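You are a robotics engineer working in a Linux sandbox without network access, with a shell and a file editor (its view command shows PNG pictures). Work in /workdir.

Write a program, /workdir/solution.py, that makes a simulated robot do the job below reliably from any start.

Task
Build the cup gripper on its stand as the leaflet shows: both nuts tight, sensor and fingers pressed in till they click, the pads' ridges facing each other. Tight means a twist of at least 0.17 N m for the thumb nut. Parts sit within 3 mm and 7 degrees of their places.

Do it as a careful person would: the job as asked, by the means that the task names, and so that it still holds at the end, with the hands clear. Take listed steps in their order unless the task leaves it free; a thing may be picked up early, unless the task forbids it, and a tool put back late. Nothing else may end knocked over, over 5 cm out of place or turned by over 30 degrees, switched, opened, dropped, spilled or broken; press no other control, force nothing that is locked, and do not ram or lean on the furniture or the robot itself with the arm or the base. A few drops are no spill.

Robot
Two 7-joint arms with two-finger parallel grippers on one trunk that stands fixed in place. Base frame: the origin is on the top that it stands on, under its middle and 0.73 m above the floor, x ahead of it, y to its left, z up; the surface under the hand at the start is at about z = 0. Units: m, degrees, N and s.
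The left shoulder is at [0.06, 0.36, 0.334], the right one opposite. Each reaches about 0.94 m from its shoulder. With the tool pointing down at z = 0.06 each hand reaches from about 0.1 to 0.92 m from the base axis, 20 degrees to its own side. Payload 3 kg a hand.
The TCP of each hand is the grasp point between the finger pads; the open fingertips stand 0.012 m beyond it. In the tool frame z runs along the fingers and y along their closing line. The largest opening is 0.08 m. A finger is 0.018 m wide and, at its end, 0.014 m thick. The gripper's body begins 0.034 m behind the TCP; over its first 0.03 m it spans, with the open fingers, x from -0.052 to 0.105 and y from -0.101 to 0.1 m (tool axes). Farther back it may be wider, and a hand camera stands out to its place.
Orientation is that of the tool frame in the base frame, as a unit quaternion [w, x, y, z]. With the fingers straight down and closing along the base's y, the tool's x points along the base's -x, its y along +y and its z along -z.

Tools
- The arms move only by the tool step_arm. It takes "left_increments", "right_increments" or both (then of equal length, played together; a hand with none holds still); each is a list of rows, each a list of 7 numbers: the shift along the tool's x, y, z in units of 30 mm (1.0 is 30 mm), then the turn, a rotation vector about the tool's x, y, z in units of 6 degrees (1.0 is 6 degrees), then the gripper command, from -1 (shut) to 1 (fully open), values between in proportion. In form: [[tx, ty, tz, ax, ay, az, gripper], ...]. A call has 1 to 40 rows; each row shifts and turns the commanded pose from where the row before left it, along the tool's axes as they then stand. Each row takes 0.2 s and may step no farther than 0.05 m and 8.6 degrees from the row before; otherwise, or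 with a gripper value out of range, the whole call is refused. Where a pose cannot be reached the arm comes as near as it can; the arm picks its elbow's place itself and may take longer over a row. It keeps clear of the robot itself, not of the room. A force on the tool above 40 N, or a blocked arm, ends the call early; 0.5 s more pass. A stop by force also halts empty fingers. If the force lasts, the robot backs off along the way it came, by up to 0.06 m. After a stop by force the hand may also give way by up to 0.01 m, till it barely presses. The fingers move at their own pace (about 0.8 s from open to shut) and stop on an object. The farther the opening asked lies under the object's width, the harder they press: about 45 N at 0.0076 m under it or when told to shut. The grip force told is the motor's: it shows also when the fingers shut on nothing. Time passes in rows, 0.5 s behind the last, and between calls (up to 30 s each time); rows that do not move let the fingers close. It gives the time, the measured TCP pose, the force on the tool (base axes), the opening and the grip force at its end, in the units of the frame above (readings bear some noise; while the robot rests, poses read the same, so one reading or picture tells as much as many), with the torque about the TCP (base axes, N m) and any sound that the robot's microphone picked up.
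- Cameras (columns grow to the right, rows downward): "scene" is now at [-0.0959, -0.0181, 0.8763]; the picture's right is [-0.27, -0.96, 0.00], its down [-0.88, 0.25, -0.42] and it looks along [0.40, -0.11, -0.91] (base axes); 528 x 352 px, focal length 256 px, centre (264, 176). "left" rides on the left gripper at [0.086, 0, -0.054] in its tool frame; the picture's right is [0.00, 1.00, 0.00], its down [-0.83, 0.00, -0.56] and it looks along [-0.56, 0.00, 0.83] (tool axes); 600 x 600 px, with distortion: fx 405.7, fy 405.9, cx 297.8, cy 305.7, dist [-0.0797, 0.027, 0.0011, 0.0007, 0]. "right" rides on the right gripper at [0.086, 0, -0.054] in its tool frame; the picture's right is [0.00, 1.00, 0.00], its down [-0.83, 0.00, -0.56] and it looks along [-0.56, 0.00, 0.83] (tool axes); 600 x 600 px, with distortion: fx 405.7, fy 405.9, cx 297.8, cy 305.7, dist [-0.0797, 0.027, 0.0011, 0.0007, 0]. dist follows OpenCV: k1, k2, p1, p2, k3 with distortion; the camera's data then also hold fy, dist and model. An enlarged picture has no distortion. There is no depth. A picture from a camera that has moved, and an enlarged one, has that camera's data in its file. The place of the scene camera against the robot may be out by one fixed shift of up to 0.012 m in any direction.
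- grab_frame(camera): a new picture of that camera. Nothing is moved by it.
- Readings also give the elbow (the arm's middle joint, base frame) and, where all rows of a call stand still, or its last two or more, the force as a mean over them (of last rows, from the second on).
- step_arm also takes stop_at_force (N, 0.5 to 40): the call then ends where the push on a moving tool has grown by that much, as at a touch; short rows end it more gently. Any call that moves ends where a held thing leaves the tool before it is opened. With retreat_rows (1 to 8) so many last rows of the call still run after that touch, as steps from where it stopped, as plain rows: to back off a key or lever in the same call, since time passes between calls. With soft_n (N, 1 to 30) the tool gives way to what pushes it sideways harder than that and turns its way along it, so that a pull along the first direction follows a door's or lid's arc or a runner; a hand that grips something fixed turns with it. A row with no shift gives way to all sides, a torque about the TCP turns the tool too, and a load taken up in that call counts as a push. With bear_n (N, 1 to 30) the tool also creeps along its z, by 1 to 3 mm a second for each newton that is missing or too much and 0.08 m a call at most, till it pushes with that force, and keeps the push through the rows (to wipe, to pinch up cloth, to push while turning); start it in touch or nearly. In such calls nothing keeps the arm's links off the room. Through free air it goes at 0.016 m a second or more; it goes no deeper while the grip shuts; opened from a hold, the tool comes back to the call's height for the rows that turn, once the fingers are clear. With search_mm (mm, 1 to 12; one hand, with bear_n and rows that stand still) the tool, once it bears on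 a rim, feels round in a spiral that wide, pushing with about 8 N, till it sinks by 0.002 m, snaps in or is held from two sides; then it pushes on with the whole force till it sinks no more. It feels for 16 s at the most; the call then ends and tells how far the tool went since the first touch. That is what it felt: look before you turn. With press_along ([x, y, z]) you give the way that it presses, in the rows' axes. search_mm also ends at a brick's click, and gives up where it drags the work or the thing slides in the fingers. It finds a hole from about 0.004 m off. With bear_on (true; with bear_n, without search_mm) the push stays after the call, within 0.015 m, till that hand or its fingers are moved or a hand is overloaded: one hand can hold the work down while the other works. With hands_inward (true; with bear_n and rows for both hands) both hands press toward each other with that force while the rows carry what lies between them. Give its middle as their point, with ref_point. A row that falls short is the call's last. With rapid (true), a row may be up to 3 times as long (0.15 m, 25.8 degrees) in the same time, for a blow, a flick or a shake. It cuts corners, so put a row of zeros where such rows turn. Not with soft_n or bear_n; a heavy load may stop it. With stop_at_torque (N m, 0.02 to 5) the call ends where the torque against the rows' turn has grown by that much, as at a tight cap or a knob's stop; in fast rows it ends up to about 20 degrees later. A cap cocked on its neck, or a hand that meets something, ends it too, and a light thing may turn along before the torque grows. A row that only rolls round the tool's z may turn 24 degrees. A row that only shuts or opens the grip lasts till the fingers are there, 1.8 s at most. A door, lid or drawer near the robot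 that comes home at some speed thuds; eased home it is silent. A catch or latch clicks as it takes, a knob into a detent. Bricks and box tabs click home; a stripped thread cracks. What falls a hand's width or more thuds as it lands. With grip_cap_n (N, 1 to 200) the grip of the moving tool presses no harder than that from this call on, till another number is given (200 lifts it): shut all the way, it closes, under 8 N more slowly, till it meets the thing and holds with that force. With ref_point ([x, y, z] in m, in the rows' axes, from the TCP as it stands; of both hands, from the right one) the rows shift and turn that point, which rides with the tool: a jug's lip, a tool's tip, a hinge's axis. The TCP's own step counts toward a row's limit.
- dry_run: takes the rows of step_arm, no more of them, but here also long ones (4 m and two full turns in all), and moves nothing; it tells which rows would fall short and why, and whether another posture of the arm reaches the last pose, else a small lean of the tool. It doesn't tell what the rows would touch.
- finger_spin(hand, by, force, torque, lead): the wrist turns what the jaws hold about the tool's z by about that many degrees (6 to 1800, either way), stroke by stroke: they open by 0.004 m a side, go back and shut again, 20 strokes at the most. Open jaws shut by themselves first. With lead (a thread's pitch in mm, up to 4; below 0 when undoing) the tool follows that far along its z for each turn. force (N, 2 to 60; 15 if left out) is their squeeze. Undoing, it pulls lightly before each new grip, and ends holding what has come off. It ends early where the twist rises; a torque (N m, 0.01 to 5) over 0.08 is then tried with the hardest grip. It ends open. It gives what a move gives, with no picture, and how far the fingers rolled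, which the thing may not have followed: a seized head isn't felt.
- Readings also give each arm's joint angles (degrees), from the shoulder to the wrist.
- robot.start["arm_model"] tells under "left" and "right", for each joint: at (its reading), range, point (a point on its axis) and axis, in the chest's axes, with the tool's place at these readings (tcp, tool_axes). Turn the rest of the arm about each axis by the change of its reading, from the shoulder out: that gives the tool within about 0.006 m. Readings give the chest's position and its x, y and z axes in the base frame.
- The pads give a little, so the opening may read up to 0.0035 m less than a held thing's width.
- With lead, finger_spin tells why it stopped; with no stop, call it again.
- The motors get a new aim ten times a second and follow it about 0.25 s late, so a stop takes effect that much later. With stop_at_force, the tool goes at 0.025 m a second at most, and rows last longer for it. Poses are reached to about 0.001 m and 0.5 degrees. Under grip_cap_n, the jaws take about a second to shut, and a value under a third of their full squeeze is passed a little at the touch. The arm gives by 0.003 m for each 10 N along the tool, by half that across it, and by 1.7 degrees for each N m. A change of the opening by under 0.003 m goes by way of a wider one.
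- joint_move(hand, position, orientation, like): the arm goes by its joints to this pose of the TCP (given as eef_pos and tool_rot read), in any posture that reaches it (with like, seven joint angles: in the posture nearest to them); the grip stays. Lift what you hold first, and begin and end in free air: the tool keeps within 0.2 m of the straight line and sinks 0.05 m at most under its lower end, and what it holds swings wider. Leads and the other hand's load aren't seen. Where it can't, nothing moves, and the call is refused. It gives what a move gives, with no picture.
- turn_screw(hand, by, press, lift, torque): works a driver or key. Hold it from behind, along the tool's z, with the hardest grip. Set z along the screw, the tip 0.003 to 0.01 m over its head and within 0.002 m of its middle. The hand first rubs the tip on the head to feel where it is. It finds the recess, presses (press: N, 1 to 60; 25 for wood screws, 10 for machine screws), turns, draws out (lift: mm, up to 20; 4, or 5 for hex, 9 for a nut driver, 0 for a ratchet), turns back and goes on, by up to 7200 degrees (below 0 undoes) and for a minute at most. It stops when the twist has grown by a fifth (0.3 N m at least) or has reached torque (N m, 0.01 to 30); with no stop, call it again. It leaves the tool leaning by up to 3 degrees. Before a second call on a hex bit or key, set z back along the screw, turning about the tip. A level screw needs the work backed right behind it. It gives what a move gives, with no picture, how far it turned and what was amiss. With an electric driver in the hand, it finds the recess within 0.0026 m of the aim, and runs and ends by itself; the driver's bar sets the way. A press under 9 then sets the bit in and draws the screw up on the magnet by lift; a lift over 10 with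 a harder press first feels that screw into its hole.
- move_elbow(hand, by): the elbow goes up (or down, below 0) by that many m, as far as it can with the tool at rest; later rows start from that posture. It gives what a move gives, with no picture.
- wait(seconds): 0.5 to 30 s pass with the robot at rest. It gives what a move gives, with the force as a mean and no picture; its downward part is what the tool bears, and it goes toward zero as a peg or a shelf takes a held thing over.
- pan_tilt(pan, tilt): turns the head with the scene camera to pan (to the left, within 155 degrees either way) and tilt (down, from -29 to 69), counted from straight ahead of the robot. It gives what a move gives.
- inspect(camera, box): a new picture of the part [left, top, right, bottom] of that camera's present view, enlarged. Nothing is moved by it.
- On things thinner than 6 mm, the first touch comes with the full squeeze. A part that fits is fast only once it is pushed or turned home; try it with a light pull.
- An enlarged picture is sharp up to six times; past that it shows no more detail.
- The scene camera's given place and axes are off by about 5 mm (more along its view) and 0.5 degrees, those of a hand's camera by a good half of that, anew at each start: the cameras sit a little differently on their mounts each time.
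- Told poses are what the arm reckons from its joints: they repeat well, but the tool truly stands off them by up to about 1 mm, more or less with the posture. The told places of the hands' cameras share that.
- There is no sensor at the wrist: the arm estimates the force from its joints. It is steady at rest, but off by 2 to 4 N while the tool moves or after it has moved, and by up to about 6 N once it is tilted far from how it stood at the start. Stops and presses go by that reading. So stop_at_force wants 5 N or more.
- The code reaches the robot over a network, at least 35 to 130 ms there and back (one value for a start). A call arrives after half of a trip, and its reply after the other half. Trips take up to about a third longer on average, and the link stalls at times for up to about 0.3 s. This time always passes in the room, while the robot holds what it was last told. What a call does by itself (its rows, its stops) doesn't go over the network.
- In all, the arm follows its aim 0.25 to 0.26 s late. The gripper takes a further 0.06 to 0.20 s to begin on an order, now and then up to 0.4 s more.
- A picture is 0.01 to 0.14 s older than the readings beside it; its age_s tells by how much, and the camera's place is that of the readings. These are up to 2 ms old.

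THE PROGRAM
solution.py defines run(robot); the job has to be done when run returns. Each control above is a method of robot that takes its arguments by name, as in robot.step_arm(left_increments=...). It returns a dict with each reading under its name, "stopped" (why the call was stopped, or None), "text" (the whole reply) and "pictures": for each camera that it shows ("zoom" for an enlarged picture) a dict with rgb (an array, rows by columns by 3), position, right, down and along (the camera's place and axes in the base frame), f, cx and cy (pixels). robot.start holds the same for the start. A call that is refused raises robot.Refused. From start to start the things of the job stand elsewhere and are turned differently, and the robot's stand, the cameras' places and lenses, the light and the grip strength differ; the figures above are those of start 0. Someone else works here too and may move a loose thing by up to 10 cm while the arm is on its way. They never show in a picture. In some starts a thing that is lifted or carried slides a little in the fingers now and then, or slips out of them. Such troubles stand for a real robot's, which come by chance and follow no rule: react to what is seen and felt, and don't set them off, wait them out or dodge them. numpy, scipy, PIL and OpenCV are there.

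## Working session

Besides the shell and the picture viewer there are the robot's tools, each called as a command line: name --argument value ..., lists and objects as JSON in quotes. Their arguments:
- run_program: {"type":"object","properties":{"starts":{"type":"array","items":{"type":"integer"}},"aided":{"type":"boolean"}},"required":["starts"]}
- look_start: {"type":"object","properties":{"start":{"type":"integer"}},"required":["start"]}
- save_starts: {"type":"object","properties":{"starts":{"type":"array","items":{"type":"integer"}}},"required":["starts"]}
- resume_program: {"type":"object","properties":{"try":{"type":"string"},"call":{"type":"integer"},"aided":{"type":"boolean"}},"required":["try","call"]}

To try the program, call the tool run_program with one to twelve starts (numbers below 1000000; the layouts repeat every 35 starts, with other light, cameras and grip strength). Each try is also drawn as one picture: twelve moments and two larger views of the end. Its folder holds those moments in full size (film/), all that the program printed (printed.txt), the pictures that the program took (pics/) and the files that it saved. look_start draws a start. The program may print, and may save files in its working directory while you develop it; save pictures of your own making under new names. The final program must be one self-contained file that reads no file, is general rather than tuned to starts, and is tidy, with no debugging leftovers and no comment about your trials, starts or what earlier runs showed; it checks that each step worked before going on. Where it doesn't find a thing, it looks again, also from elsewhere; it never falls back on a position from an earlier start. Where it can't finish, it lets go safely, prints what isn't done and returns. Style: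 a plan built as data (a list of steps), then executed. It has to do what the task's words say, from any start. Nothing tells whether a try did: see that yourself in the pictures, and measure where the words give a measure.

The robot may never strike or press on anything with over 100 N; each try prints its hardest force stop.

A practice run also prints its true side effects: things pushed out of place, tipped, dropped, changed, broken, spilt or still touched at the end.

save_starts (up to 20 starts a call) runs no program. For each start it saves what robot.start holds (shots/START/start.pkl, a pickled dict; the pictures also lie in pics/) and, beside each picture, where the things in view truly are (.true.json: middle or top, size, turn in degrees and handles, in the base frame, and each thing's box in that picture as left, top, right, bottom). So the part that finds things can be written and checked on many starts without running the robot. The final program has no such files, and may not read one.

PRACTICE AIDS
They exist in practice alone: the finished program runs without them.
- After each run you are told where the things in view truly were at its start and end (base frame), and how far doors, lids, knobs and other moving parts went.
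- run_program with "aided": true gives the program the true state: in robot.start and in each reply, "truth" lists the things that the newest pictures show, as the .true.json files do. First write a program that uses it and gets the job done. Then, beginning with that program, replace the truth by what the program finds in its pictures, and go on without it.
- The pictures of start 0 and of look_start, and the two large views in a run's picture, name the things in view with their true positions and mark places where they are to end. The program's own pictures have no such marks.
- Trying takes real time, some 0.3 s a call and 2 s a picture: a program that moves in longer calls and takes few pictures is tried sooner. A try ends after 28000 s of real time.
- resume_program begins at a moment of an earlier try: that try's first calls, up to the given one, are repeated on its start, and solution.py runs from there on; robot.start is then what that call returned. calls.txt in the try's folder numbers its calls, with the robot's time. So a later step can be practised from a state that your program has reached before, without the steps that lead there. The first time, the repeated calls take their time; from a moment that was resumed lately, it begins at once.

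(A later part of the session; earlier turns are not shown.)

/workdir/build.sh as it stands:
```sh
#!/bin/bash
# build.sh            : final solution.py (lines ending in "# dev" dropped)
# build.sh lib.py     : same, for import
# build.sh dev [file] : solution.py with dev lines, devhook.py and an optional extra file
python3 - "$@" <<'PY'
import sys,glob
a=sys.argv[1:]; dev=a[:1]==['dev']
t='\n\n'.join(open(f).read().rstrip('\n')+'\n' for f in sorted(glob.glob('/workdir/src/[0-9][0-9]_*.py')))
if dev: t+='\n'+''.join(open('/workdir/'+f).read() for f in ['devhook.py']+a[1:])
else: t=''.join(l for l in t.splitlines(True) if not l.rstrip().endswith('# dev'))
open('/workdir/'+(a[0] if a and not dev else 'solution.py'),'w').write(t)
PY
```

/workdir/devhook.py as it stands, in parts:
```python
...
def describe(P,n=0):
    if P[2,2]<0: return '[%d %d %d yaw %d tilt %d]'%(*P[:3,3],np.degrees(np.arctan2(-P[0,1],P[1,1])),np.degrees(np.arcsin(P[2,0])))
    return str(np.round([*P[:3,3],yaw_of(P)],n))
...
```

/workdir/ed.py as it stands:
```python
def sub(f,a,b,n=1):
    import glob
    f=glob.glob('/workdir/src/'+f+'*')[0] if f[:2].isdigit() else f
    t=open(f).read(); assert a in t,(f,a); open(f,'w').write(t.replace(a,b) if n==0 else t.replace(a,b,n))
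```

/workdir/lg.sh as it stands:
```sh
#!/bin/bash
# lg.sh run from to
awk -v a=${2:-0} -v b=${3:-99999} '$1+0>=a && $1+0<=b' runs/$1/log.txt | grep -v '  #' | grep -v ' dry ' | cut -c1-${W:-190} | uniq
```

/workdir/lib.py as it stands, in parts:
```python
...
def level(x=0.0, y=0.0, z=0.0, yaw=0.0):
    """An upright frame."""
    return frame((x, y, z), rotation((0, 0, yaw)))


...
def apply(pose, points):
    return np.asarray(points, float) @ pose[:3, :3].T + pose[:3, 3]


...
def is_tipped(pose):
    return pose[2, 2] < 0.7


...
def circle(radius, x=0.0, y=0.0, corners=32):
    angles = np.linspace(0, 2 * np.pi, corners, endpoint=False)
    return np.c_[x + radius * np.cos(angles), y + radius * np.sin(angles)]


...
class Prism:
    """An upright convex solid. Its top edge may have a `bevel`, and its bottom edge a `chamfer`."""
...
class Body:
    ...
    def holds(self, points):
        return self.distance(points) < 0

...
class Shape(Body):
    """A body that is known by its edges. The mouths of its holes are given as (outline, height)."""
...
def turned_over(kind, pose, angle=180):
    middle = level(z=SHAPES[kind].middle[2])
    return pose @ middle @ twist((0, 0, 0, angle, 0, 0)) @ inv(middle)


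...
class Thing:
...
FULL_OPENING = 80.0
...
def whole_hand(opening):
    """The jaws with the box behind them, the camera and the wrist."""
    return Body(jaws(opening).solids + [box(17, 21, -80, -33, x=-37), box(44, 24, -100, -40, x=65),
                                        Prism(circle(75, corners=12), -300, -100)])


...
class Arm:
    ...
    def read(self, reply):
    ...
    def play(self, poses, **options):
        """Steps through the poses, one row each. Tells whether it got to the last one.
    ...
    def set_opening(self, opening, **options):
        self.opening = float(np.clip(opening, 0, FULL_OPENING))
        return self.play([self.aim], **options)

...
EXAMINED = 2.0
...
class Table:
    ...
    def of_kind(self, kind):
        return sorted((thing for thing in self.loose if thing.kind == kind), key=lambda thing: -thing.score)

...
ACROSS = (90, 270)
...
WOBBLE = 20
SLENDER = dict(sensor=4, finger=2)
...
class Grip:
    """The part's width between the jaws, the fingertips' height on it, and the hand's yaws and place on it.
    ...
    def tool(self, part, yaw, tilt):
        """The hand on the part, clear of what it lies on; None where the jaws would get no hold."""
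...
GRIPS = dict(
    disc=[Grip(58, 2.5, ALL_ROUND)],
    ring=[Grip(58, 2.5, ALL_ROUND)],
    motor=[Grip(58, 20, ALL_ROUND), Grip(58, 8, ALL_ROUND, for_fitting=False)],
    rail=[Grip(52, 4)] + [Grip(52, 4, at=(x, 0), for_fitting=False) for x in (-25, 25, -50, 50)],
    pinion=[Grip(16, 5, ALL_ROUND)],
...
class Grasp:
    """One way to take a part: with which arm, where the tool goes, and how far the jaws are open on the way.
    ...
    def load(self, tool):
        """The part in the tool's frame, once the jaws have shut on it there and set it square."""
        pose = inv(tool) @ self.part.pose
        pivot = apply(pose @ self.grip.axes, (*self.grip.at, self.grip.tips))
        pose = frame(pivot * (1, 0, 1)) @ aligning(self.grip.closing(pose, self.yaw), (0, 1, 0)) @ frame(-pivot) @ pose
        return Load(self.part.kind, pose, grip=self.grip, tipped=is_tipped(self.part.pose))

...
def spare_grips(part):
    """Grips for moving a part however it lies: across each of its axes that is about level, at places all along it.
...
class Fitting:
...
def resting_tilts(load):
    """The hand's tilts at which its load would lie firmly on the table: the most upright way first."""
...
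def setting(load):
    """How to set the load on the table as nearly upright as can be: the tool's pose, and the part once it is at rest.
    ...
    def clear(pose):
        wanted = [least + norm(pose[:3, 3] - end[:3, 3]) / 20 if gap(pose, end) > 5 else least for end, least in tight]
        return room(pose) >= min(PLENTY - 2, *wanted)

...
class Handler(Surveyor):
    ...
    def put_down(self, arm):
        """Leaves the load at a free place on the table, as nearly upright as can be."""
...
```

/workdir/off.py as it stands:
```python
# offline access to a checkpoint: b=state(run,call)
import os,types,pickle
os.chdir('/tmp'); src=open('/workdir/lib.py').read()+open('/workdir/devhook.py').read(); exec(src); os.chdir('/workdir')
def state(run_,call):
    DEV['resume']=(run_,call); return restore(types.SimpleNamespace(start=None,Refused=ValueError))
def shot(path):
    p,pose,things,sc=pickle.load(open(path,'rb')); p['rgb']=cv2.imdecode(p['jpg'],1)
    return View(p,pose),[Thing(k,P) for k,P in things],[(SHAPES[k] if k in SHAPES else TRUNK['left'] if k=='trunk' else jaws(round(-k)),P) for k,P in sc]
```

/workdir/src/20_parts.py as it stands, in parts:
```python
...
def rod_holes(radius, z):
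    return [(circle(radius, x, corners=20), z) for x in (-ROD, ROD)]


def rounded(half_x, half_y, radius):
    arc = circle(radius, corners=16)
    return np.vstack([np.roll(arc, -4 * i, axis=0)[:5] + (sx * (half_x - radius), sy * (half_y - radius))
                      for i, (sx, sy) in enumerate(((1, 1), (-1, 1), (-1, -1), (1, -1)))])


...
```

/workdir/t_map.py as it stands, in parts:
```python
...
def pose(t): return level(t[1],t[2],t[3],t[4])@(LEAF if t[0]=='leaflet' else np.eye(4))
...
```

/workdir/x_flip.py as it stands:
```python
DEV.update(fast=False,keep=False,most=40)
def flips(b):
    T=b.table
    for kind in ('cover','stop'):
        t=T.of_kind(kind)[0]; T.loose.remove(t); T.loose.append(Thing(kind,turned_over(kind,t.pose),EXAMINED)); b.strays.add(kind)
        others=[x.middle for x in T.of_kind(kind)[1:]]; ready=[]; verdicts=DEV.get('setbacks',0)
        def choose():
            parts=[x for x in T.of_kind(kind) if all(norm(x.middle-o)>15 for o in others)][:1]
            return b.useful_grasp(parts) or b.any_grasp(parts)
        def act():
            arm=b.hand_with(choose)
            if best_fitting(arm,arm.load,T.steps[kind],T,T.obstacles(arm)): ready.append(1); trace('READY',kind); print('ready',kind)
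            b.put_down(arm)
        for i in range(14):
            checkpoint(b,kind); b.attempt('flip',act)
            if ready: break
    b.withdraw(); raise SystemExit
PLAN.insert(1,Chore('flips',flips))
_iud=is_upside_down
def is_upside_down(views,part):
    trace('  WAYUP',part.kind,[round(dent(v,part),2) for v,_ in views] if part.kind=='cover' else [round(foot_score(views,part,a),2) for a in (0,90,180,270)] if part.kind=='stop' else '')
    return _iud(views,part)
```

```bash
cd /workdir; for s in 454 457 467 475; do echo == $s; W=150 ./lg.sh 037_start$s 170 | grep -vE " load | close |checkpoint|took" | head -42; done
```

```text
== 454
 181 leaflet [677.12 108.33] [-2.65  0.25 -1.43 -0.    2.37 -0.  ]
 181 found slide(290,-223,84|0.79) pad(373,-334,161|0.81) holder(484,-241,83|0.65) rail(453,41,86|0.65) pad(245,-326,-166|0.66) finger(475,-301,85|0.6
 181 missing []
 181 grasp left cover(468,408,12|2.00) [468 408 14 yaw 12 tilt 0] 0 66.0 76
 207    stop left stopped in row 1 (left hand): the force on the tool passed its limit at 40 N (the readings are from after the  [ 1.08 -0.47  0.32  0
 207   WAYUP cover [np.float64(0.73), np.float64(-0.15)]
 212   put cover(471,244,156|0.60) [-1. -0.  0. 32.] [472 246 41 yaw 72 tilt 70]
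 229 grasp left cover(471,244,156|0.60) [468 235 34 yaw -107 tilt 45] 0 66.0 107
 241 grasp left cover(463,218,72|0.50) [463 218 14 yaw -107 tilt 0] 0 66.0 55
 255   WAYUP cover [np.float64(0.24), np.float64(0.34)]
 260 READY cover
 260   put cover(470,240,71|0.60) [-0. -0.  1.  0.] [469 240 14 yaw -108 tilt 0]
 269    stop left stopped in row 8 (left hand): the force on the tool changed by as much as was asked; the commanded pose now li [-0.05  0.72 -0.5   0
 273 grasp left stop(294,104,30|2.00) [294 104 22 yaw -59 tilt 0] 0 26.000000000000057 99
 294   put stop(200,-90,28|0.60) [-0.  0. -1. 22.] [200 -90 21 yaw -59 tilt 0]
 306    stop left stopped in row 8 (left hand): the force on the tool changed by as much as was asked; the commanded pose now li [ 0.26 -0.05 -2.92 -0
 309 grasp left stop(200,-90,28|0.60) [200 -90 16 yaw 118 tilt -22] 0 26.0 91
 318 grasp left stop(200,-89,30|0.67) [202 -87 24 yaw -149 tilt 0] 0 34.0 68
 334   WAYUP stop [np.float64(0.67), np.float64(0.24), np.float64(0.5), np.float64(0.22)]
 339 READY stop
 339   put stop(200,-90,-149|0.60) [-0. -0.  1.  0.] [202 -88 24 yaw -149 tilt 0]
 347    stop left stopped in row 7 (left hand): the force on the tool changed by as much as was asked; the commanded pose now li [-0.19  0.4  -1.55  0
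 363 end 256
== 457
 180 leaflet [669.13 -18.45] [ 4.71 -0.   -0.58  0.    0.23 -0.  ]
 180 found holder(477,-367,89|0.65) finger(477,-428,90|0.66) slide(236,-296,-78|0.59) slide(388,-170,-152|0.59) finger(477,-305,90|0.64) pad(561,-418,
 180 missing []
 180 grasp left cover(474,382,167|2.00) [474 382 14 yaw -12 tilt 0] 0 66.0 76
 208   WAYUP cover [np.float64(-0.06), np.float64(1.56)]
 213   put cover(441,334,-16|0.60) [ 1.  0.  0. 32.] [441 338 41 yaw 76 tilt 69]
 232 grasp right cover(441,334,-16|0.60) [439 325 34 yaw 76 tilt -22] 0 66.0 103
 249 grasp right cover(424,298,-117|0.82) [424 298 14 yaw 62 tilt 0] 0 66.0 54
 264   WAYUP cover [np.float64(0.23), np.float64(0.33)]
 269 READY cover
 269   put cover(440,330,-117|0.60) [-0.  0.  1.  0.] [440 330 15 yaw 62 tilt 0]
 282 grasp right stop(136,210,-178|2.00) [141 210 16 yaw 1 tilt 45] 0 34.0 107
 295   WAYUP stop [np.float64(0.3), np.float64(0.38), np.float64(0.32), np.float64(0.33)]
 300   put stop(284,140,-43|0.60) [-1.  0. -0.  6.] [288 147 16 yaw 59 tilt -25]
 318 grasp right stop(284,140,-43|0.60) [294 158 15 yaw -120 tilt -12] 0 34.0 72
 337   WAYUP stop [np.float64(0.53), np.float64(0.18), np.float64(0.32), np.float64(0.27)]
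 338 SETBACK the stop did not come up
 395   located stop(296,158,-77|0.77) [-1. -0.  0.  6.] 3 [291.49 153.29   0.   291.49 153.29 135.  ] 3
 395 grasp right stop(296,158,-77|2.00) [285 141 15 yaw 59 tilt -12] 0 34.0 91
 430   WAYUP stop [np.float64(0.48), np.float64(0.33), np.float64(0.52), np.float64(0.24)]
 435   put stop(290,150,-151|0.60) [-0. -0.  1.  0.] [295 153 30 yaw 28 tilt 58]
 454 grasp right stop(290,150,-151|0.60) [292 151 24 yaw 28 tilt 0] 0 34.0 56
 466   WAYUP stop [np.float64(0.64), np.float64(0.28), np.float64(0.4), np.float64(0.32)]
 471 READY stop
 471   put stop(320,180,-150|0.60) [-0.  0.  1.  0.] [321 181 25 yaw 29 tilt 0]
 494 end 316
== 467
 174 leaflet [ 698.23 -227.16] [ 5.15 -0.05  1.59 -0.    0.13 -0.  ]
 174 found slide(429,-232,-132|0.73) holder(454,-414,120|0.46) rail(214,253,70|0.62) finger(422,-361,120|0.58) cover(198,-88,172|0.55) pad(303,-423,99
 174 missing ['finger']
 174 grasp left cover(198,-88,172|2.00) [198 -88 14 yaw -7 tilt 0] 0 66.0 88
 210   WAYUP cover [np.float64(-0.29), np.float64(-0.28)]
 210 SETBACK the cover is not the right way up
 213 grasp left cover(198,-87,171|2.00) [198 -87 14 yaw -8 tilt 0] 0 66.0 66
 225   WAYUP cover [np.float64(0.23), np.float64(0.33)]
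 229 READY cover
 229   put cover(290,60,171|0.60) [-0.  0.  1.  0.] [290 59 14 yaw -8 tilt 0]
 246 grasp left stop(508,-206,-43|2.00) [507 -207 16 yaw 46 tilt -22] 0 26.0 123
 264   put stop(412,70,-15|0.60) [-0.05  1.   -0.   10.5 ] [411 63 20 yaw 74 tilt 47]
 282 grasp left stop(412,70,-15|0.60) [409 57 14 yaw -105 tilt 0] 0 26.0 68
 291 grasp left stop(412,64,164|0.94) [414 63 24 yaw -15 tilt 0] 0 34.0 57
 306 SETBACK the stop is not the right way up
 310 grasp left stop(408,53,164|2.00) [413 72 16 yaw 74 tilt 36] 0 26.0 101
 327   put stop(500,180,-105|0.60) [0. 0. 1. 0.] [503 179 29 yaw 164 tilt -34]
 350 grasp left stop(500,180,-105|0.60) [500 182 24 yaw 74 tilt 0] 0 34.0 57
 372   WAYUP stop [np.float64(0.56), np.float64(0.11), np.float64(0.34), np.float64(0.16)]
 377 READY stop
 377   put stop(500,180,70|0.60) [-0.  0.  1.  0.] [499 177 24 yaw 71 tilt 0]
 400 end 276
== 475
 186 leaflet [683.95  36.74] [ 2.58 -0.27  3.15  0.   -0.81 -0.  ]
 186 found holder(493,-376,72|0.52) sensor(520,-416,-13|0.75) pad(255,-297,-8|0.63) notebook(658,419,101|0.46) slide(99,-204,39|0.71) disc(394,-181,10
 186 missing []
 186 grasp right cover(365,150,11|2.00) [366 150 15 yaw -168 tilt -12] 0 66.0 75
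 214   WAYUP cover [np.float64(0.3), np.float64(0.11)]
 219   put cover(234,121,112|0.60) [ 1.  0.  0. 32.] [239 121 37 yaw 11 tilt 66]
 241 grasp right cover(234,121,112|0.60) [225 119 34 yaw 11 tilt -22] 0 66.0 126
 248 grasp right cover(204,118,11|0.76) [204 118 14 yaw 11 tilt 0] 0 66.0 70
 264   WAYUP cover [np.float64(0.2), np.float64(0.33)]
 269 READY cover
 269   put cover(320,150,-18|0.60) [-0.  0.  1.  0.] [320 149 14 yaw -18 tilt 0]
 285 grasp right stop(367,243,2|2.00) [371 243 16 yaw -177 tilt -22] 0 34.0 82
 305   WAYUP stop [np.float64(0.29), np.float64(0.11), np.float64(0.58), np.float64(0.18)]
 310   put stop(415,230,-60|0.60) [1. 0. 0. 6.] [411 236 20 yaw -58 tilt 48]
 330 grasp right stop(415,230,-60|0.60) [405 247 16 yaw 121 tilt 36] 0 34.0 121
 355   put stop(410,240,-58|0.60) [0. 0. 1. 0.] [413 233 29 yaw 121 tilt -34]
 372 grasp right stop(410,240,-58|0.60) [408 242 24 yaw 121 tilt 0] 0 34.0 55
 384   WAYUP stop [np.float64(0.42), np.float64(0.16), np.float64(0.93), np.float64(0.21)]
 384 SETBACK the stop is not the right way up
 388 grasp right stop(412,237,120|2.00) [413 237 16 yaw -149 tilt -22] 0 26.0 81
 409   put stop(415,230,-149|0.60) [-0.   1.  -0.  10.2] [412 236 20 yaw -59 tilt 48]
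 431 grasp right stop(415,230,-149|0.60) [405 247 16 yaw 120 tilt 36] 0 26.0 123
 441 grasp right stop(412,237,29|0.71) [410 236 24 yaw -150 tilt 0] 0 34.0 57
 457 SETBACK the stop is not the right way up
 461 grasp right stop(418,227,-149|2.00) [408 244 16 yaw 120 tilt 36] 0 26.0 119
 481   put stop(410,240,-150|0.60) [0. 0. 1. 0.] [411 237 29 yaw 119 tilt -34]
 498 grasp right stop(410,240,-150|0.60) [412 241 24 yaw -150 tilt 0] 0 34.0 57
 514   WAYUP stop [np.float64(0.55), np.float64(0.19), np.float64(0.27), np.float64(0.16)]
 519 READY stop
 519   put stop(410,240,-151|0.60) [-0. -0.  1.  0.] [412 241 24 yaw -150 tilt 0]
 547 end 360
```

```bash
cd /workdir && export OMP_NUM_THREADS=1 && cat > /tmp/e.py <<'EOF'
import sys; sys.path.insert(0,'/workdir')
from ed import sub
sub('72','elif part.kind in self.strays and is_upside_down(views, part):','elif part.kind in self.strays and not is_tipped(part.pose) and is_upside_down(views, part):')
sub('60','''SLENDER = dict(sensor=4, finger=2)
''','''SLENDER = dict(sensor=4, finger=2)
SLENDER_ON_EDGE = dict(cover=2)
''')
sub('60','wobble = WOBBLE if is_tipped(rest) else SLENDER.get(load.kind, WOBBLE)','wobble = (SLENDER_ON_EDGE if abs(rest[2, 2]) < 0.5 else SLENDER).get(load.kind, WOBBLE)')
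sub('20','''    cover=Shape([Prism(rounded(32, 26, 3), 0, 10)], rod_holes(3.7, 10) + [(circle(5, corners=20), 10)]),''',
'''    cover=Shape([Prism(rounded(32, 26, 3), 0, 10)],
                [hole for z in (0, 10) for hole in rod_holes(3.7, z) + [(circle(5, corners=20), z)]]),''')
EOF
python /tmp/e.py; sed -n 55,92p src/10*; grep -n -B8 -A6 "passed its limit" runs/036_start462/log.txt runs/037_start454/log.txt | cut -c1-220
```

```text
    """Level distance between the origins of two frames."""
    return norm(a[:2, 3] - b[:2, 3])


def near(a, b, distance, angle):
    way = offset(a, b)
    return norm(way[:3]) < distance and norm(way[3:]) < angle


def within(point, bounds):
    return bool(np.all((bounds[0] < point[:2]) & (point[:2] < bounds[1])))


def upright(pose):
    """The pose, set level on the table."""
    return level(*pose[:2, 3], 0, yaw_of(pose))


def is_tipped(pose):
    return pose[2, 2] < 0.7


def posture(pose):
    """1 for a thing that stands upright, 0 for one on its side and -1 for one that is upside down."""
    return np.digitize(pose[2, 2], (-0.5, 0.9)) - 1


def is_flat(pose):
    """Whether a thing lies level on one of its faces."""
    return abs(pose[2, :3]).max() > 0.9995


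def leeway(pose, shift, rise, turn):
    """How far each of a thing's six freedoms may be off. One that lies flat keeps lying as it does."""
    up = abs(pose[2, :3]) > 0.7
    return np.r_[np.where(up, rise, shift), np.where(up, turn, 0)] if is_flat(pose) else np.repeat((shift, 3.0), 3)


runs/036_start462/log.txt-804- 935    # err right 1 [0.01 0.38 0.36] [-0.7  0.2  3.6]
runs/036_start462/log.txt-805- 936    # err right 0 [-0.39 -0.52  0.66] [-0.4 -0.1 -0.2]
runs/036_start462/log.txt-806- 938    # err right 1 [-0.39 -0.42  0.16] [-1.2 -0.5 -1.8]
runs/036_start462/log.txt-807- 939    # err right 0 [ 0.01 -0.12  0.16] [ 0.3  0.9 -1.4]
runs/036_start462/log.txt-808- 941    # err right 1 [-0.59  0.08  0.06] [-1.8  0.1 -1.5]
runs/036_start462/log.txt-809- 942    # err right 0 [0.31 0.08 0.06] [ 0.8 -0.6 -1.6]
runs/036_start462/log.txt-810- 944    # err right 1 [ 0.31 -0.22 -0.44] [-0.5 -0.5 -1.4]
runs/036_start462/log.txt-811- 945    # err right 0 [ 0.61 -0.42 -0.44] [-1.7 -2.2  2.5]
runs/036_start462/log.txt:812: 946    stop right stopped in row 5 (right hand): the force on the tool passed its limit at 40 N (the readings are from after the [  0.42  -0.09  -0.26  -0.04  -0.27 -63.63]
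runs/036_start462/log.txt-813- 947    # err right 0 [0. 0. 0.] [ 0.9  1.1 -0.8]
runs/036_start462/log.txt-814- 948    # err right 1 [ 0.01 -0.42  0.06] [ 0.5 -1.  -0.8]
runs/036_start462/log.txt-815- 962    EXTRA finger_spin {'fingers rolled': 21.0, 'strokes': 2}
runs/036_start462/log.txt-816- 962   spin the twist at the wrist rose to the torque asked for 21.0
runs/036_start462/log.txt-817- 963    # err right 0 [0. 0. 0.] [ 0.3  0.1 -2.4]
runs/036_start462/log.txt-818- 964    # err right 1 [-0.89  0.28  0.56] [ 0.2  1.8 -2. ]
--
runs/037_start454/log.txt-89- 197    # joints left [ -5.1   9.1  -1.5 153.9   0.5  16.9   5.6]
runs/037_start454/log.txt-90- 198    # o035_round_
runs/037_start454/log.txt-91- 198    # o036_first_cover
runs/037_start454/log.txt-92- 201    # err left 20 [-0.39 -0.15 -0.1 ] [-1.5 -1.9  0.5]
runs/037_start454/log.txt-93- 203    # err left 44 [ 0.11 -0.05 -0.2 ] [0.4 0.3 0.8]
runs/037_start454/log.txt-94- 204    # err left 6 [-0.09 -0.15  0.3 ] [-0.7 -1.8  0.1]
runs/037_start454/log.txt-95- 205    # o037_second_cover
runs/037_start454/log.txt-96- 205   close 0.94 [-0.07 -0.08 -0.04  0.    0.   -0.03] 0.95
runs/037_start454/log.txt:97: 207    stop left stopped in row 1 (left hand): the force on the tool passed its limit at 40 N (the readings are from after the  [ 1.08 -0.47  0.32  0.11  0.01 -0.22]
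runs/037_start454/log.txt-98- 207   WAYUP cover [np.float64(0.73), np.float64(-0.15)]
runs/037_start454/log.txt-99- 208    # o038_held_cover
runs/037_start454/log.txt-100- 208   took shut [ 1.07 -0.38 -0.04 -0.    0.    0.2 ] w 58.1 bias [ 0.05 -0.   -0.09 -0.01  0.34 -0.01] 0.96
runs/037_start454/log.txt-101- 210    # err left 6 [ 0.9 -0.1 -0.3] [-1.1 -1.3 -1.6]
runs/037_start454/log.txt-102- 211    # err left 70 [ 0.62  0.06 -0.3 ] [-0.3 -3.  -2.3]
runs/037_start454/log.txt-103- 212   load [-0.23 -0.11  0.06 -0.02 -0.06  0.  ] 0.88
```

```bash
cd /workdir && export OMP_NUM_THREADS=1 && grep -n "set_opening(.*=" src/* ; cat > /tmp/e.py <<'EOF'
import sys; sys.path.insert(0,'/workdir')
from ed import sub
sub('60','(SLENDER_ON_EDGE if abs(rest[2, 2]) < 0.5 else SLENDER)','(SLENDER_ON_EDGE if is_tipped(rest) else SLENDER)')
sub('40','''    def set_opening(self, opening, **options):
        self.opening = float(np.clip(opening, 0, FULL_OPENING))
        return self.play([self.aim], **options)
''','''    def set_opening(self, opening):
        """A jolt may halt the fingers on their way, so they get a second try."""
        self.opening = float(np.clip(opening, 0, FULL_OPENING))
        return self.play([self.aim]) or self.play([self.aim])
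''')
EOF
python /tmp/e.py; ./build.sh lib.py; grep -n "PUT" t_plan.py | cut -c1-250; (FLIP=1 timeout 400 python t_mc.py 9 400 34 > /tmp/a.txt & FLIP=1 timeout 400 python t_mc.py 26 400 34 > /tmp/b.txt; wait); cut -c1-330 /tmp/a.txt /tmp/b.txt
```

```text
src/75_builder.py:258:            arm.set_opening(max(arm.opening, arm.width + RELEASE * (arm.opening == 0)))
27:        out.append('PUT %s->(%d,%d) z%.1f'%(s.last,*part.middle[:2],part.pose[2,2])); arm.load=None; return True
SLOW 9 L14 cover origin at(460,176) rel(126,-102) up[ 0.  0. -1.] 70s PUT cover(460,176)l t0 s0->(470,240) z-1.0 | PUT cover(470,240)l t0 s0->(470,240) z-1.0 | PUT cover(470,240)l t0 s0->(470,240) z-1.0 | PUT cover(470,240)l t0 s0->(470,240) z-1.0 | PUT cover(470,240)l t0 s0->(470,240) z-1.0 | PUT cover(470,240)l t0 s0->(470,240
SLOW 43 L17 cover origin at(497,-75) rel(77,-135) up[ 0.  0. -1.] 70s PUT cover(497,-75)r t0 s-15->(440,60) z-1.0 | PUT cover(440,60)r t0 s0->(440,60) z-1.0 | PUT cover(440,60)r t0 s0->(440,60) z-1.0 | PUT cover(440,60)r t0 s0->(440,60) z-1.0 | PUT cover(440,60)r t0 s0->(440,60) z-1.0 | PUT cover(440,60)r t0 s0->(440,60) z-1.0 |
SLOW 77 L2 cover way at(440,260) rel(299,-78) up[ 0.  0. -1.] 70s PUT cover(440,260)l t0 s0->(440,240) z-1.0 | PUT cover(440,240)l t0 s0->(440,240) z-1.0 | PUT cover(440,240)l t0 s0->(440,240) z-1.0 | PUT cover(440,240)l t0 s0->(440,240) z-1.0 | PUT cover(440,240)l t0 s0->(440,240) z-1.0 | PUT cover(440,240)l t0 s0->(440,240) z-
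SLOW 111 L16 cover origin at(503,235) rel(286,-195) up[ 0.  0. -1.] 70s PUT cover(503,235)l t0 s0->(440,240) z-1.0 | PUT cover(440,240)l t0 s0->(440,240) z-1.0 | PUT cover(440,240)l t0 s0->(440,240) z-1.0 | PUT cover(440,240)l t0 s0->(440,240) z-1.0 | PUT cover(440,240)l t0 s0->(440,240) z-1.0 | PUT cover(440,240)l t0 s0->(440,2
SLOW 145 L18 cover origin at(450,46) rel(-7,-137) up[ 0.  0. -1.] 70s PUT cover(450,46)l t12 s0->(440,210) z-1.0 | PUT cover(440,210)l t0 s0->(440,210) z-1.0 | PUT cover(440,210)l t0 s0->(440,210) z-1.0 | PUT cover(440,210)l t0 s0->(440,210) z-1.0 | PUT cover(440,210)l t0 s0->(440,210) z-1.0 | PUT cover(440,210)l t0 s0->(440,210
SLOW 26 L30 cover origin at(648,394) rel(343,-287) up[ 0.  0. -1.] 70s PUT cover(648,394)l t0 s0->(440,240) z-1.0 | PUT cover(440,240)l t0 s0->(440,240) z-1.0 | PUT cover(440,240)l t0 s0->(440,240) z-1.0 | PUT cover(440,240)l t0 s0->(440,240) z-1.0 | PUT cover(440,240)l t0 s0->(440,240) z-1.0 | PUT cover(440,240)l t0 s0->(440,24
SLOW 60 L6 cover origin at(432,162) rel(116,-67) up[ 0.  0. -1.] 70s PUT cover(432,162)l t12 s0->(440,240) z-1.0 | PUT cover(440,240)l t0 s0->(440,240) z-1.0 | PUT cover(440,240)l t0 s0->(440,240) z-1.0 | PUT cover(440,240)l t0 s0->(440,240) z-1.0 | PUT cover(440,240)l t0 s0->(440,240) z-1.0 | PUT cover(440,240)l t0 s0->(440,240
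SLOW 94 L1 cover stand at(354,-23) rel(-126,8) up[ 0.  0. -1.] 70s cover(354,-23)l t45 s0 | PUT cover(354,-23)l t45 s0->(290,-90) z-1.0 | PUT cover(290,-90)l t0 s0->(290,-90) z-1.0 | PUT cover(290,-90)l t0 s0->(290,-90) z-1.0 | PUT cover(290,-90)l t0 s0->(290,-90) z-1.0 | PUT cover(290,-90)l t0 s0->(290,-90) z-1.0 | PUT cover(29
SLOW 128 L24 cover way at(376,563) rel(413,-16) up[ 0.  0. -1.] 70s PUT cover(376,563)l t12 s0->(500,390) z-1.0 | PUT cover(500,390)l t0 s0->(500,390) z-1.0 | PUT cover(500,390)l t0 s0->(500,390) z-1.0 | PUT cover(500,390)l t0 s0->(500,390) z-1.0 | PUT cover(500,390)l t0 s0->(500,390) z-1.0 | PUT cover(500,390)l t0 s0->(500,390)
SLOW 162 L18 cover origin at(442,38) rel(-15,-128) up[ 0.  0. -1.] 70s PUT cover(442,38)l t12 s0->(440,210) z-1.0 | PUT cover(440,210)l t0 s0->(440,210) z-1.0 | PUT cover(440,210)l t0 s0->(440,210) z-1.0 | PUT cover(440,210)l t0 s0->(440,210) z-1.0 | PUT cover(440,210)l t0 s0->(440,210) z-1.0 | PUT cover(440,210)l t0 s0->(440,21
ok   196 L8 cover way at(387,155) rel(109,-25) up[ 0.  0. -1.] 2s PUT cover(387,155)l t12 s0->(440,240) z-0.0 | PUT cover(438,244)r t22 s0->(410,270) z1.0
```

```bash
cd /workdir && export OMP_NUM_THREADS=1 && cat > /tmp/t.py <<'EOF'
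import sys; sys.path.insert(0,'/workdir')
from off import *
part=Thing('cover',turned_over('cover',level(400,0)))
for grips in (GRIPS['cover'],list(spare_grips(part))):
  for g in grips:
    for tilt in (-22,-17,-12,24,30,36,45):
        yaw=g.yaws[0]; tool=g.tool(part,yaw,tilt)
        if tool is None: print(round(g.width),np.round(g.at),tilt,'no tool'); continue
        load=Grasp(None,part,g,yaw,0,tilt,tool,0).load(tool); w=setting(load)
        print(round(g.width),np.round(g.at),tilt,round(tool[2,3],1),whole_hand(70).holds(apply(inv(tool),part.cloud)).any(),resting_tilts(load),w and (describe(w[0]),np.round(w[1].pose[2,2])))
EOF
python /tmp/t.py | head -70
```

```text
52 [0 0] -22 16.5 False [ 68. -22.] ('[-1 0 16 yaw 0 tilt -22]', np.float64(-1.0))
52 [0 0] -17 16.1 False [  73. -107.  -17.] ('[0 0 16 yaw 0 tilt -17]', np.float64(-1.0))
52 [0 0] -12 15.6 False [  78. -102.  -12.] ('[0 0 15 yaw 0 tilt -12]', np.float64(-1.0))
52 [0 0] 24 16.6 False [-66.  24.] ('[1 0 16 yaw 0 tilt 24]', np.float64(-1.0))
52 [0 0] 30 16.9 False [-60.  30.] ('[1 0 16 yaw 0 tilt 29]', np.float64(-1.0))
52 [0 0] 36 17.0 False [-54.  36.] ('[1 0 16 yaw 0 tilt 36]', np.float64(-1.0))
52 [0 0] 45 16.8 False [-45.  45.] ('[2 0 16 yaw 0 tilt 45]', np.float64(-1.0))
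64 [0 0] -22 16.5 False [ 68. -22.] ('[-1 0 16 yaw 0 tilt -22]', np.float64(-1.0))
64 [0 0] -17 16.1 False [  73. -107.  -17.] ('[0 0 16 yaw 0 tilt -17]', np.float64(-1.0))
64 [0 0] -12 15.6 False [  78. -102.  -12.] ('[0 0 15 yaw 0 tilt -12]', np.float64(-1.0))
64 [0 0] 24 16.6 False [-66.  24.] ('[1 0 16 yaw 0 tilt 24]', np.float64(-1.0))
64 [0 0] 30 16.9 False [-60.  30.] ('[1 0 16 yaw 0 tilt 29]', np.float64(-1.0))
64 [0 0] 36 17.0 False [-54.  36.] ('[1 0 16 yaw 0 tilt 36]', np.float64(-1.0))
64 [0 0] 45 16.8 False [-45.  45.] ('[2 0 16 yaw 0 tilt 45]', np.float64(-1.0))
64 [-23.   0.] -22 16.5 False [ 68. -22.] ('[11 0 50 yaw 0 tilt 68]', np.float64(-0.0))
64 [-23.   0.] -17 16.1 False [  73. -107.  -17.] ('[11 0 49 yaw 0 tilt 72]', np.float64(-0.0))
64 [-23.   0.] -12 15.6 False [  78. -102.  -12.] ('[9 0 50 yaw 0 tilt 76]', np.float64(0.0))
64 [-23.   0.] 24 16.6 False [-66.  24.] ('[-21 0 16 yaw 0 tilt 24]', np.float64(-1.0))
64 [-23.   0.] 30 16.9 False [-60.  30.] ('[-21 0 16 yaw 0 tilt 29]', np.float64(-1.0))
64 [-23.   0.] 36 17.0 False [-54.  36.] ('[-21 0 16 yaw 0 tilt 36]', np.float64(-1.0))
64 [-23.   0.] 45 16.8 False [-45.  45.] ('[-20 0 16 yaw 0 tilt 45]', np.float64(-1.0))
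64 [-12.   0.] -22 16.5 False [ 68. -22.] ('[11 0 38 yaw 0 tilt 66]', np.float64(-0.0))
64 [-12.   0.] -17 16.1 False [  73. -107.  -17.] ('[-12 0 16 yaw 0 tilt -17]', np.float64(-1.0))
64 [-12.   0.] -12 15.6 False [  78. -102.  -12.] ('[-12 0 15 yaw 0 tilt -12]', np.float64(-1.0))
64 [-12.   0.] 24 16.6 False [-66.  24.] ('[-10 0 16 yaw 0 tilt 24]', np.float64(-1.0))
64 [-12.   0.] 30 16.9 False [-60.  30.] ('[-10 0 16 yaw 0 tilt 29]', np.float64(-1.0))
64 [-12.   0.] 36 17.0 False [-54.  36.] ('[-9 0 16 yaw 0 tilt 36]', np.float64(-1.0))
64 [-12.   0.] 45 16.8 False [-45.  45.] ('[-9 0 16 yaw 0 tilt 45]', np.float64(-1.0))
64 [0. 0.] -22 16.5 False [ 68. -22.] ('[-1 0 16 yaw 0 tilt -22]', np.float64(-1.0))
64 [0. 0.] -17 16.1 False [  73. -107.  -17.] ('[0 0 16 yaw 0 tilt -17]', np.float64(-1.0))
64 [0. 0.] -12 15.6 False [  78. -102.  -12.] ('[0 0 15 yaw 0 tilt -12]', np.float64(-1.0))
64 [0. 0.] 24 16.6 False [-66.  24.] ('[1 0 16 yaw 0 tilt 24]', np.float64(-1.0))
64 [0. 0.] 30 16.9 False [-60.  30.] ('[1 0 16 yaw 0 tilt 29]', np.float64(-1.0))
64 [0. 0.] 36 17.0 False [-54.  36.] ('[1 0 16 yaw 0 tilt 36]', np.float64(-1.0))
64 [0. 0.] 45 16.8 False [-45.  45.] ('[2 0 16 yaw 0 tilt 45]', np.float64(-1.0))
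64 [12.  0.] -22 16.5 False [ 68. -22.] ('[10 0 16 yaw 0 tilt -22]', np.float64(-1.0))
64 [12.  0.] -17 16.1 False [  73. -107.  -17.] ('[10 0 16 yaw 0 tilt -17]', np.float64(-1.0))
64 [12.  0.] -12 15.6 False [  78. -102.  -12.] ('[10 0 15 yaw 0 tilt -12]', np.float64(-1.0))
64 [12.  0.] 24 16.6 False [-66.  24.] ('[12 0 16 yaw 0 tilt 24]', np.float64(-1.0))
64 [12.  0.] 30 16.9 False [-60.  30.] ('[13 0 16 yaw 0 tilt 29]', np.float64(-1.0))
64 [12.  0.] 36 17.0 False [-54.  36.] ('[13 0 16 yaw 0 tilt 36]', np.float64(-1.0))
64 [12.  0.] 45 16.8 False [-45.  45.] ('[13 0 16 yaw 0 tilt 45]', np.float64(-1.0))
64 [23.  0.] -22 16.5 False [ 68. -22.] ('[21 0 16 yaw 0 tilt -22]', np.float64(-1.0))
64 [23.  0.] -17 16.1 False [  73. -107.  -17.] ('[22 0 16 yaw 0 tilt -17]', np.float64(-1.0))
64 [23.  0.] -12 15.6 False [  78. -102.  -12.] ('[22 0 15 yaw 0 tilt -12]', np.float64(-1.0))
64 [23.  0.] 24 16.6 False [-66.  24.] ('[24 0 16 yaw 0 tilt 24]', np.float64(-1.0))
64 [23.  0.] 30 16.9 False [-60.  30.] ('[24 0 16 yaw 0 tilt 29]', np.float64(-1.0))
64 [23.  0.] 36 17.0 False [-54.  36.] ('[24 0 16 yaw 0 tilt 36]', np.float64(-1.0))
64 [23.  0.] 45 16.8 False [-45.  45.] ('[-11 0 51 yaw 0 tilt -45]', np.float64(0.0))
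52 [-29.   0.] -22 16.5 False [ 68. -22.] ('[11 0 62 yaw 0 tilt 68]', np.float64(-0.0))
52 [-29.   0.] -17 16.1 False [  73. -107.  -17.] ('[11 0 61 yaw 0 tilt 72]', np.float64(-0.0))
52 [-29.   0.] -12 15.6 False [  78. -102.  -12.] ('[10 0 61 yaw 0 tilt 77]', np.float64(0.0))
52 [-29.   0.] 24 16.6 False [-66.  24.] ('[-27 0 16 yaw 0 tilt 24]', np.float64(-1.0))
52 [-29.   0.] 30 16.9 False [-60.  30.] ('[-27 0 16 yaw 0 tilt 29]', np.float64(-1.0))
52 [-29.   0.] 36 17.0 False [-54.  36.] ('[-27 0 16 yaw 0 tilt 36]', np.float64(-1.0))
52 [-29.   0.] 45 16.8 True [-45.  45.] ('[-26 0 16 yaw 0 tilt 45]', np.float64(-1.0))
52 [-17.   0.] -22 16.5 False [ 68. -22.] ('[11 0 50 yaw 0 tilt 68]', np.float64(-0.0))
52 [-17.   0.] -17 16.1 False [  73. -107.  -17.] ('[11 0 50 yaw 0 tilt 72]', np.float64(-0.0))
52 [-17.   0.] -12 15.6 False [  78. -102.  -12.] ('[9 0 50 yaw 0 tilt 76]', np.float64(0.0))
52 [-17.   0.] 24 16.6 False [-66.  24.] ('[-16 0 16 yaw 0 tilt 24]', np.float64(-1.0))
52 [-17.   0.] 30 16.9 False [-60.  30.] ('[-15 0 16 yaw 0 tilt 29]', np.float64(-1.0))
52 [-17.   0.] 36 17.0 False [-54.  36.] ('[-15 0 16 yaw 0 tilt 36]', np.float64(-1.0))
52 [-17.   0.] 45 16.8 False [-45.  45.] ('[-15 0 16 yaw 0 tilt 45]', np.float64(-1.0))
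52 [-6.  0.] -22 16.5 False [ 68. -22.] ('[11 0 39 yaw 0 tilt 67]', np.float64(-0.0))
52 [-6.  0.] -17 16.1 False [  73. -107.  -17.] ('[-6 0 16 yaw 0 tilt -17]', np.float64(-1.0))
52 [-6.  0.] -12 15.6 False [  78. -102.  -12.] ('[-6 0 15 yaw 0 tilt -12]', np.float64(-1.0))
52 [-6.  0.] 24 16.6 False [-66.  24.] ('[-4 0 16 yaw 0 tilt 24]', np.float64(-1.0))
52 [-6.  0.] 30 16.9 False [-60.  30.] ('[-4 0 16 yaw 0 tilt 29]', np.float64(-1.0))
52 [-6.  0.] 36 17.0 False [-54.  36.] ('[-4 0 16 yaw 0 tilt 36]', np.float64(-1.0))
52 [-6.  0.] 45 16.8 False [-45.  45.] ('[-3 0 16 yaw 0 tilt 45]', np.float64(-1.0))
```

```bash
cd /workdir && export OMP_NUM_THREADS=1 && cat > /tmp/e.py <<'EOF'
import sys; sys.path.insert(0,'/workdir')
from ed import sub
sub('60','''    cover=[Grip(52, 2), Grip(64, 2, ACROSS, for_fitting=False)],
''','''    cover=[Grip(52, 2), Grip(64, 2, ACROSS, for_fitting=False)]
    + [Grip(52, 2, at=(x, 0), for_fitting=False) for x in (-20, 20)],
''')
EOF
python /tmp/e.py; ./build.sh lib.py; (FLIP=1 timeout 200 python t_mc.py 9 400 34 > /tmp/a.txt & FLIP=1 timeout 200 python t_mc.py 26 400 34 > /tmp/b.txt; wait); cut -c1-330 /tmp/a.txt /tmp/b.txt
```

```text
ok   9 L14 cover origin at(460,176) rel(126,-102) up[ 0.  0. -1.] 3s PUT cover(460,176)l t0 s0->(470,240) z-1.0 | PUT cover(470,240)l t12 s0->(440,240) z-0.0 | PUT cover(439,244)r t12 s0->(260,240) z1.0
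ok   43 L17 cover origin at(497,-75) rel(77,-135) up[ 0.  0. -1.] 4s PUT cover(497,-75)r t0 s15->(440,60) z-1.0 | PUT cover(440,60)r t12 s0->(470,60) z-0.0 | PUT cover(465,62)r t12 s0->(470,60) z1.0
ok   77 L2 cover way at(440,260) rel(299,-78) up[ 0.  0. -1.] 8s PUT cover(440,260)r t12 s0->(200,180) z0.0 | PUT cover(204,181)r t12 s0->(290,180) z0.0 | PUT cover(294,181)r t12 s0->(260,180) z1.0
ok   111 L16 cover origin at(503,235) rel(286,-195) up[ 0.  0. -1.] 0s PUT cover(503,235)l t12 s0->(440,240) z-0.0 | PUT cover(435,239)l t12 s0->(440,240) z1.0
ok   145 L18 cover origin at(450,46) rel(-7,-137) up[ 0.  0. -1.] 4s PUT cover(450,46)l t12 s0->(440,210) z-1.0 | PUT cover(440,210)l t12 s0->(440,240) z0.0 | PUT cover(439,244)r t12 s0->(260,330) z1.0
ok   179 L34 cover stand at(458,176) rel(131,-99) up[ 0.  0. -1.] 2s PUT cover(458,176)l t12 s0->(470,240) z-0.0 | PUT cover(469,244)r t12 s0->(260,240) z1.0
ok   213 L6 cover stand at(498,57) rel(12,-133) up[ 0.  0. -1.] 6s PUT cover(498,57)l t0 s0->(470,240) z-1.0 | PUT cover(470,240)r t12 s0->(320,-210) z0.0 | PUT cover(318,-214)l t12 s0->(290,-300) z1.0
ok   247 L10 cover stand at(243,50) rel(101,115) up[ 0.  0. -1.] 1s PUT cover(243,50)r t12 s0->(230,120) z-0.0 | PUT cover(234,122)r t12 s0->(290,150) z1.0
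ok   281 L17 cover stand at(471,-226) rel(-73,-109) up[ 0.  0. -1.] 2s PUT cover(471,-226)r t12 s0->(440,60) z-1.0 | PUT cover(440,60)r t12 s0->(470,60) z0.0 | PUT cover(466,63)r t12 s0->(470,60) z1.0
ok   315 L22 cover stand at(193,38) rel(-7,167) up[ 0.  0. -1.] 2s PUT cover(193,38)l t12 s0->(290,240) z-0.0 | PUT cover(290,244)r t12 s0->(260,270) z1.0
ok   349 L27 cover way at(450,205) rel(55,-90) up[ 0.  0. -1.] 2s PUT cover(450,205)l t12 s0->(470,330) z0.0 | PUT cover(467,334)r t12 s0->(290,-60) z1.0
ok   383 L9 cover stand at(261,60) rel(11,99) up[ 0.  0. -1.] 1s PUT cover(261,60)r t12 s0->(290,-210) z0.0 | PUT cover(291,-214)l t12 s0->(290,-270) z1.0
ok   26 L30 cover origin at(648,394) rel(343,-287) up[ 0.  0. -1.] 4s PUT cover(648,394)l t12 s0->(440,240) z-0.0 | PUT cover(439,244)r t12 s0->(290,390) z1.0
ok   60 L6 cover origin at(432,162) rel(116,-67) up[ 0.  0. -1.] 1s cover(432,162)r t45 s0 | PUT cover(432,162)r t45 s0->(470,240) z0.0 | PUT cover(472,235)l t12 s0->(470,240) z1.0
ok   94 L1 cover stand at(354,-23) rel(-126,8) up[ 0.  0. -1.] 1s cover(354,-23)l t45 s0 | PUT cover(354,-23)l t45 s0->(290,-90) z0.0 | PUT cover(294,-91)l t12 s0->(290,-90) z1.0
ok   128 L24 cover way at(376,563) rel(413,-16) up[ 0.  0. -1.] 1s cover(376,563)l t45 s0 | PUT cover(376,563)l t45 s0->(320,360) z-0.0 | PUT cover(320,364)r t12 s0->(200,0) z1.0
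ok   162 L18 cover origin at(442,38) rel(-15,-128) up[ 0.  0. -1.] 6s PUT cover(442,38)l t12 s0->(440,210) z-1.0 | PUT cover(440,210)r t12 s0->(560,-300) z-0.0 | PUT cover(560,-304)r t12 s0->(560,-300) z1.0
ok   196 L8 cover way at(387,155) rel(109,-25) up[ 0.  0. -1.] 4s PUT cover(387,155)l t22 s0->(440,239) z0.0 | PUT cover(438,244)r t12 s0->(320,390) z1.0
ok   230 L20 cover way at(367,83) rel(133,-5) up[ 0.  0. -1.] 1s cover(367,83)r t45 s0 | PUT cover(367,83)r t45 s0->(350,150) z0.0 | PUT cover(354,151)r t12 s0->(320,240) z1.0
ok   264 L4 cover way at(388,165) rel(114,-25) up[ 0.  0. -1.] 4s cover(388,165)l t45 s0 | PUT cover(388,165)l t45 s0->(440,240) z-1.0 | PUT cover(440,240)l t12 s0->(470,240) z-0.0 | PUT cover(468,244)r t12 s0->(320,360) z1.0
ok   298 L16 cover way at(389,140) rel(190,-81) up[ 0.  0. -1.] 2s PUT cover(389,140)l t12 s0->(380,150) z0.0 | PUT cover(381,154)r t12 s0->(260,150) z1.0
ok   332 L14 cover stand at(255,215) rel(164,103) up[ 0.  0. -1.] 5s PUT cover(255,215)r t12 s0->(290,-300) z-0.0 | cover(292,-304)l t36 s0 | PUT cover(292,-304)l t36 s0->(290,-300) z1.0
ok   366 L1 cover way at(482,101) rel(0,-118) up[ 0.  0. -1.] 2s PUT cover(482,101)l t12 s0->(290,-90) z-1.0 | PUT cover(290,-90)l t12 s0->(230,-60) z0.0 | PUT cover(232,-64)l t12 s0->(290,-90) z1.0
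```

```bash
cd /workdir && python - <<'EOF'
s=open('x_flip.py').read()
s=s.replace("others=[x.middle for x in T.of_kind(kind)[1:]]; ready=[];","others=[x.middle for x in T.of_kind(kind)[1:]]; ready=[]; forced=[1];")
s=s.replace("""            b.put_down(arm)
""","""            b.put_down(arm)
            if forced and is_tipped(T.loose[-1].pose) and kind=='stop': T.loose[-1].score=EXAMINED
            else: forced.clear()
""")
open('x_flip.py','w').write(s)
EOF
./build.sh dev x_flip.py
```

```text
(no output)
```

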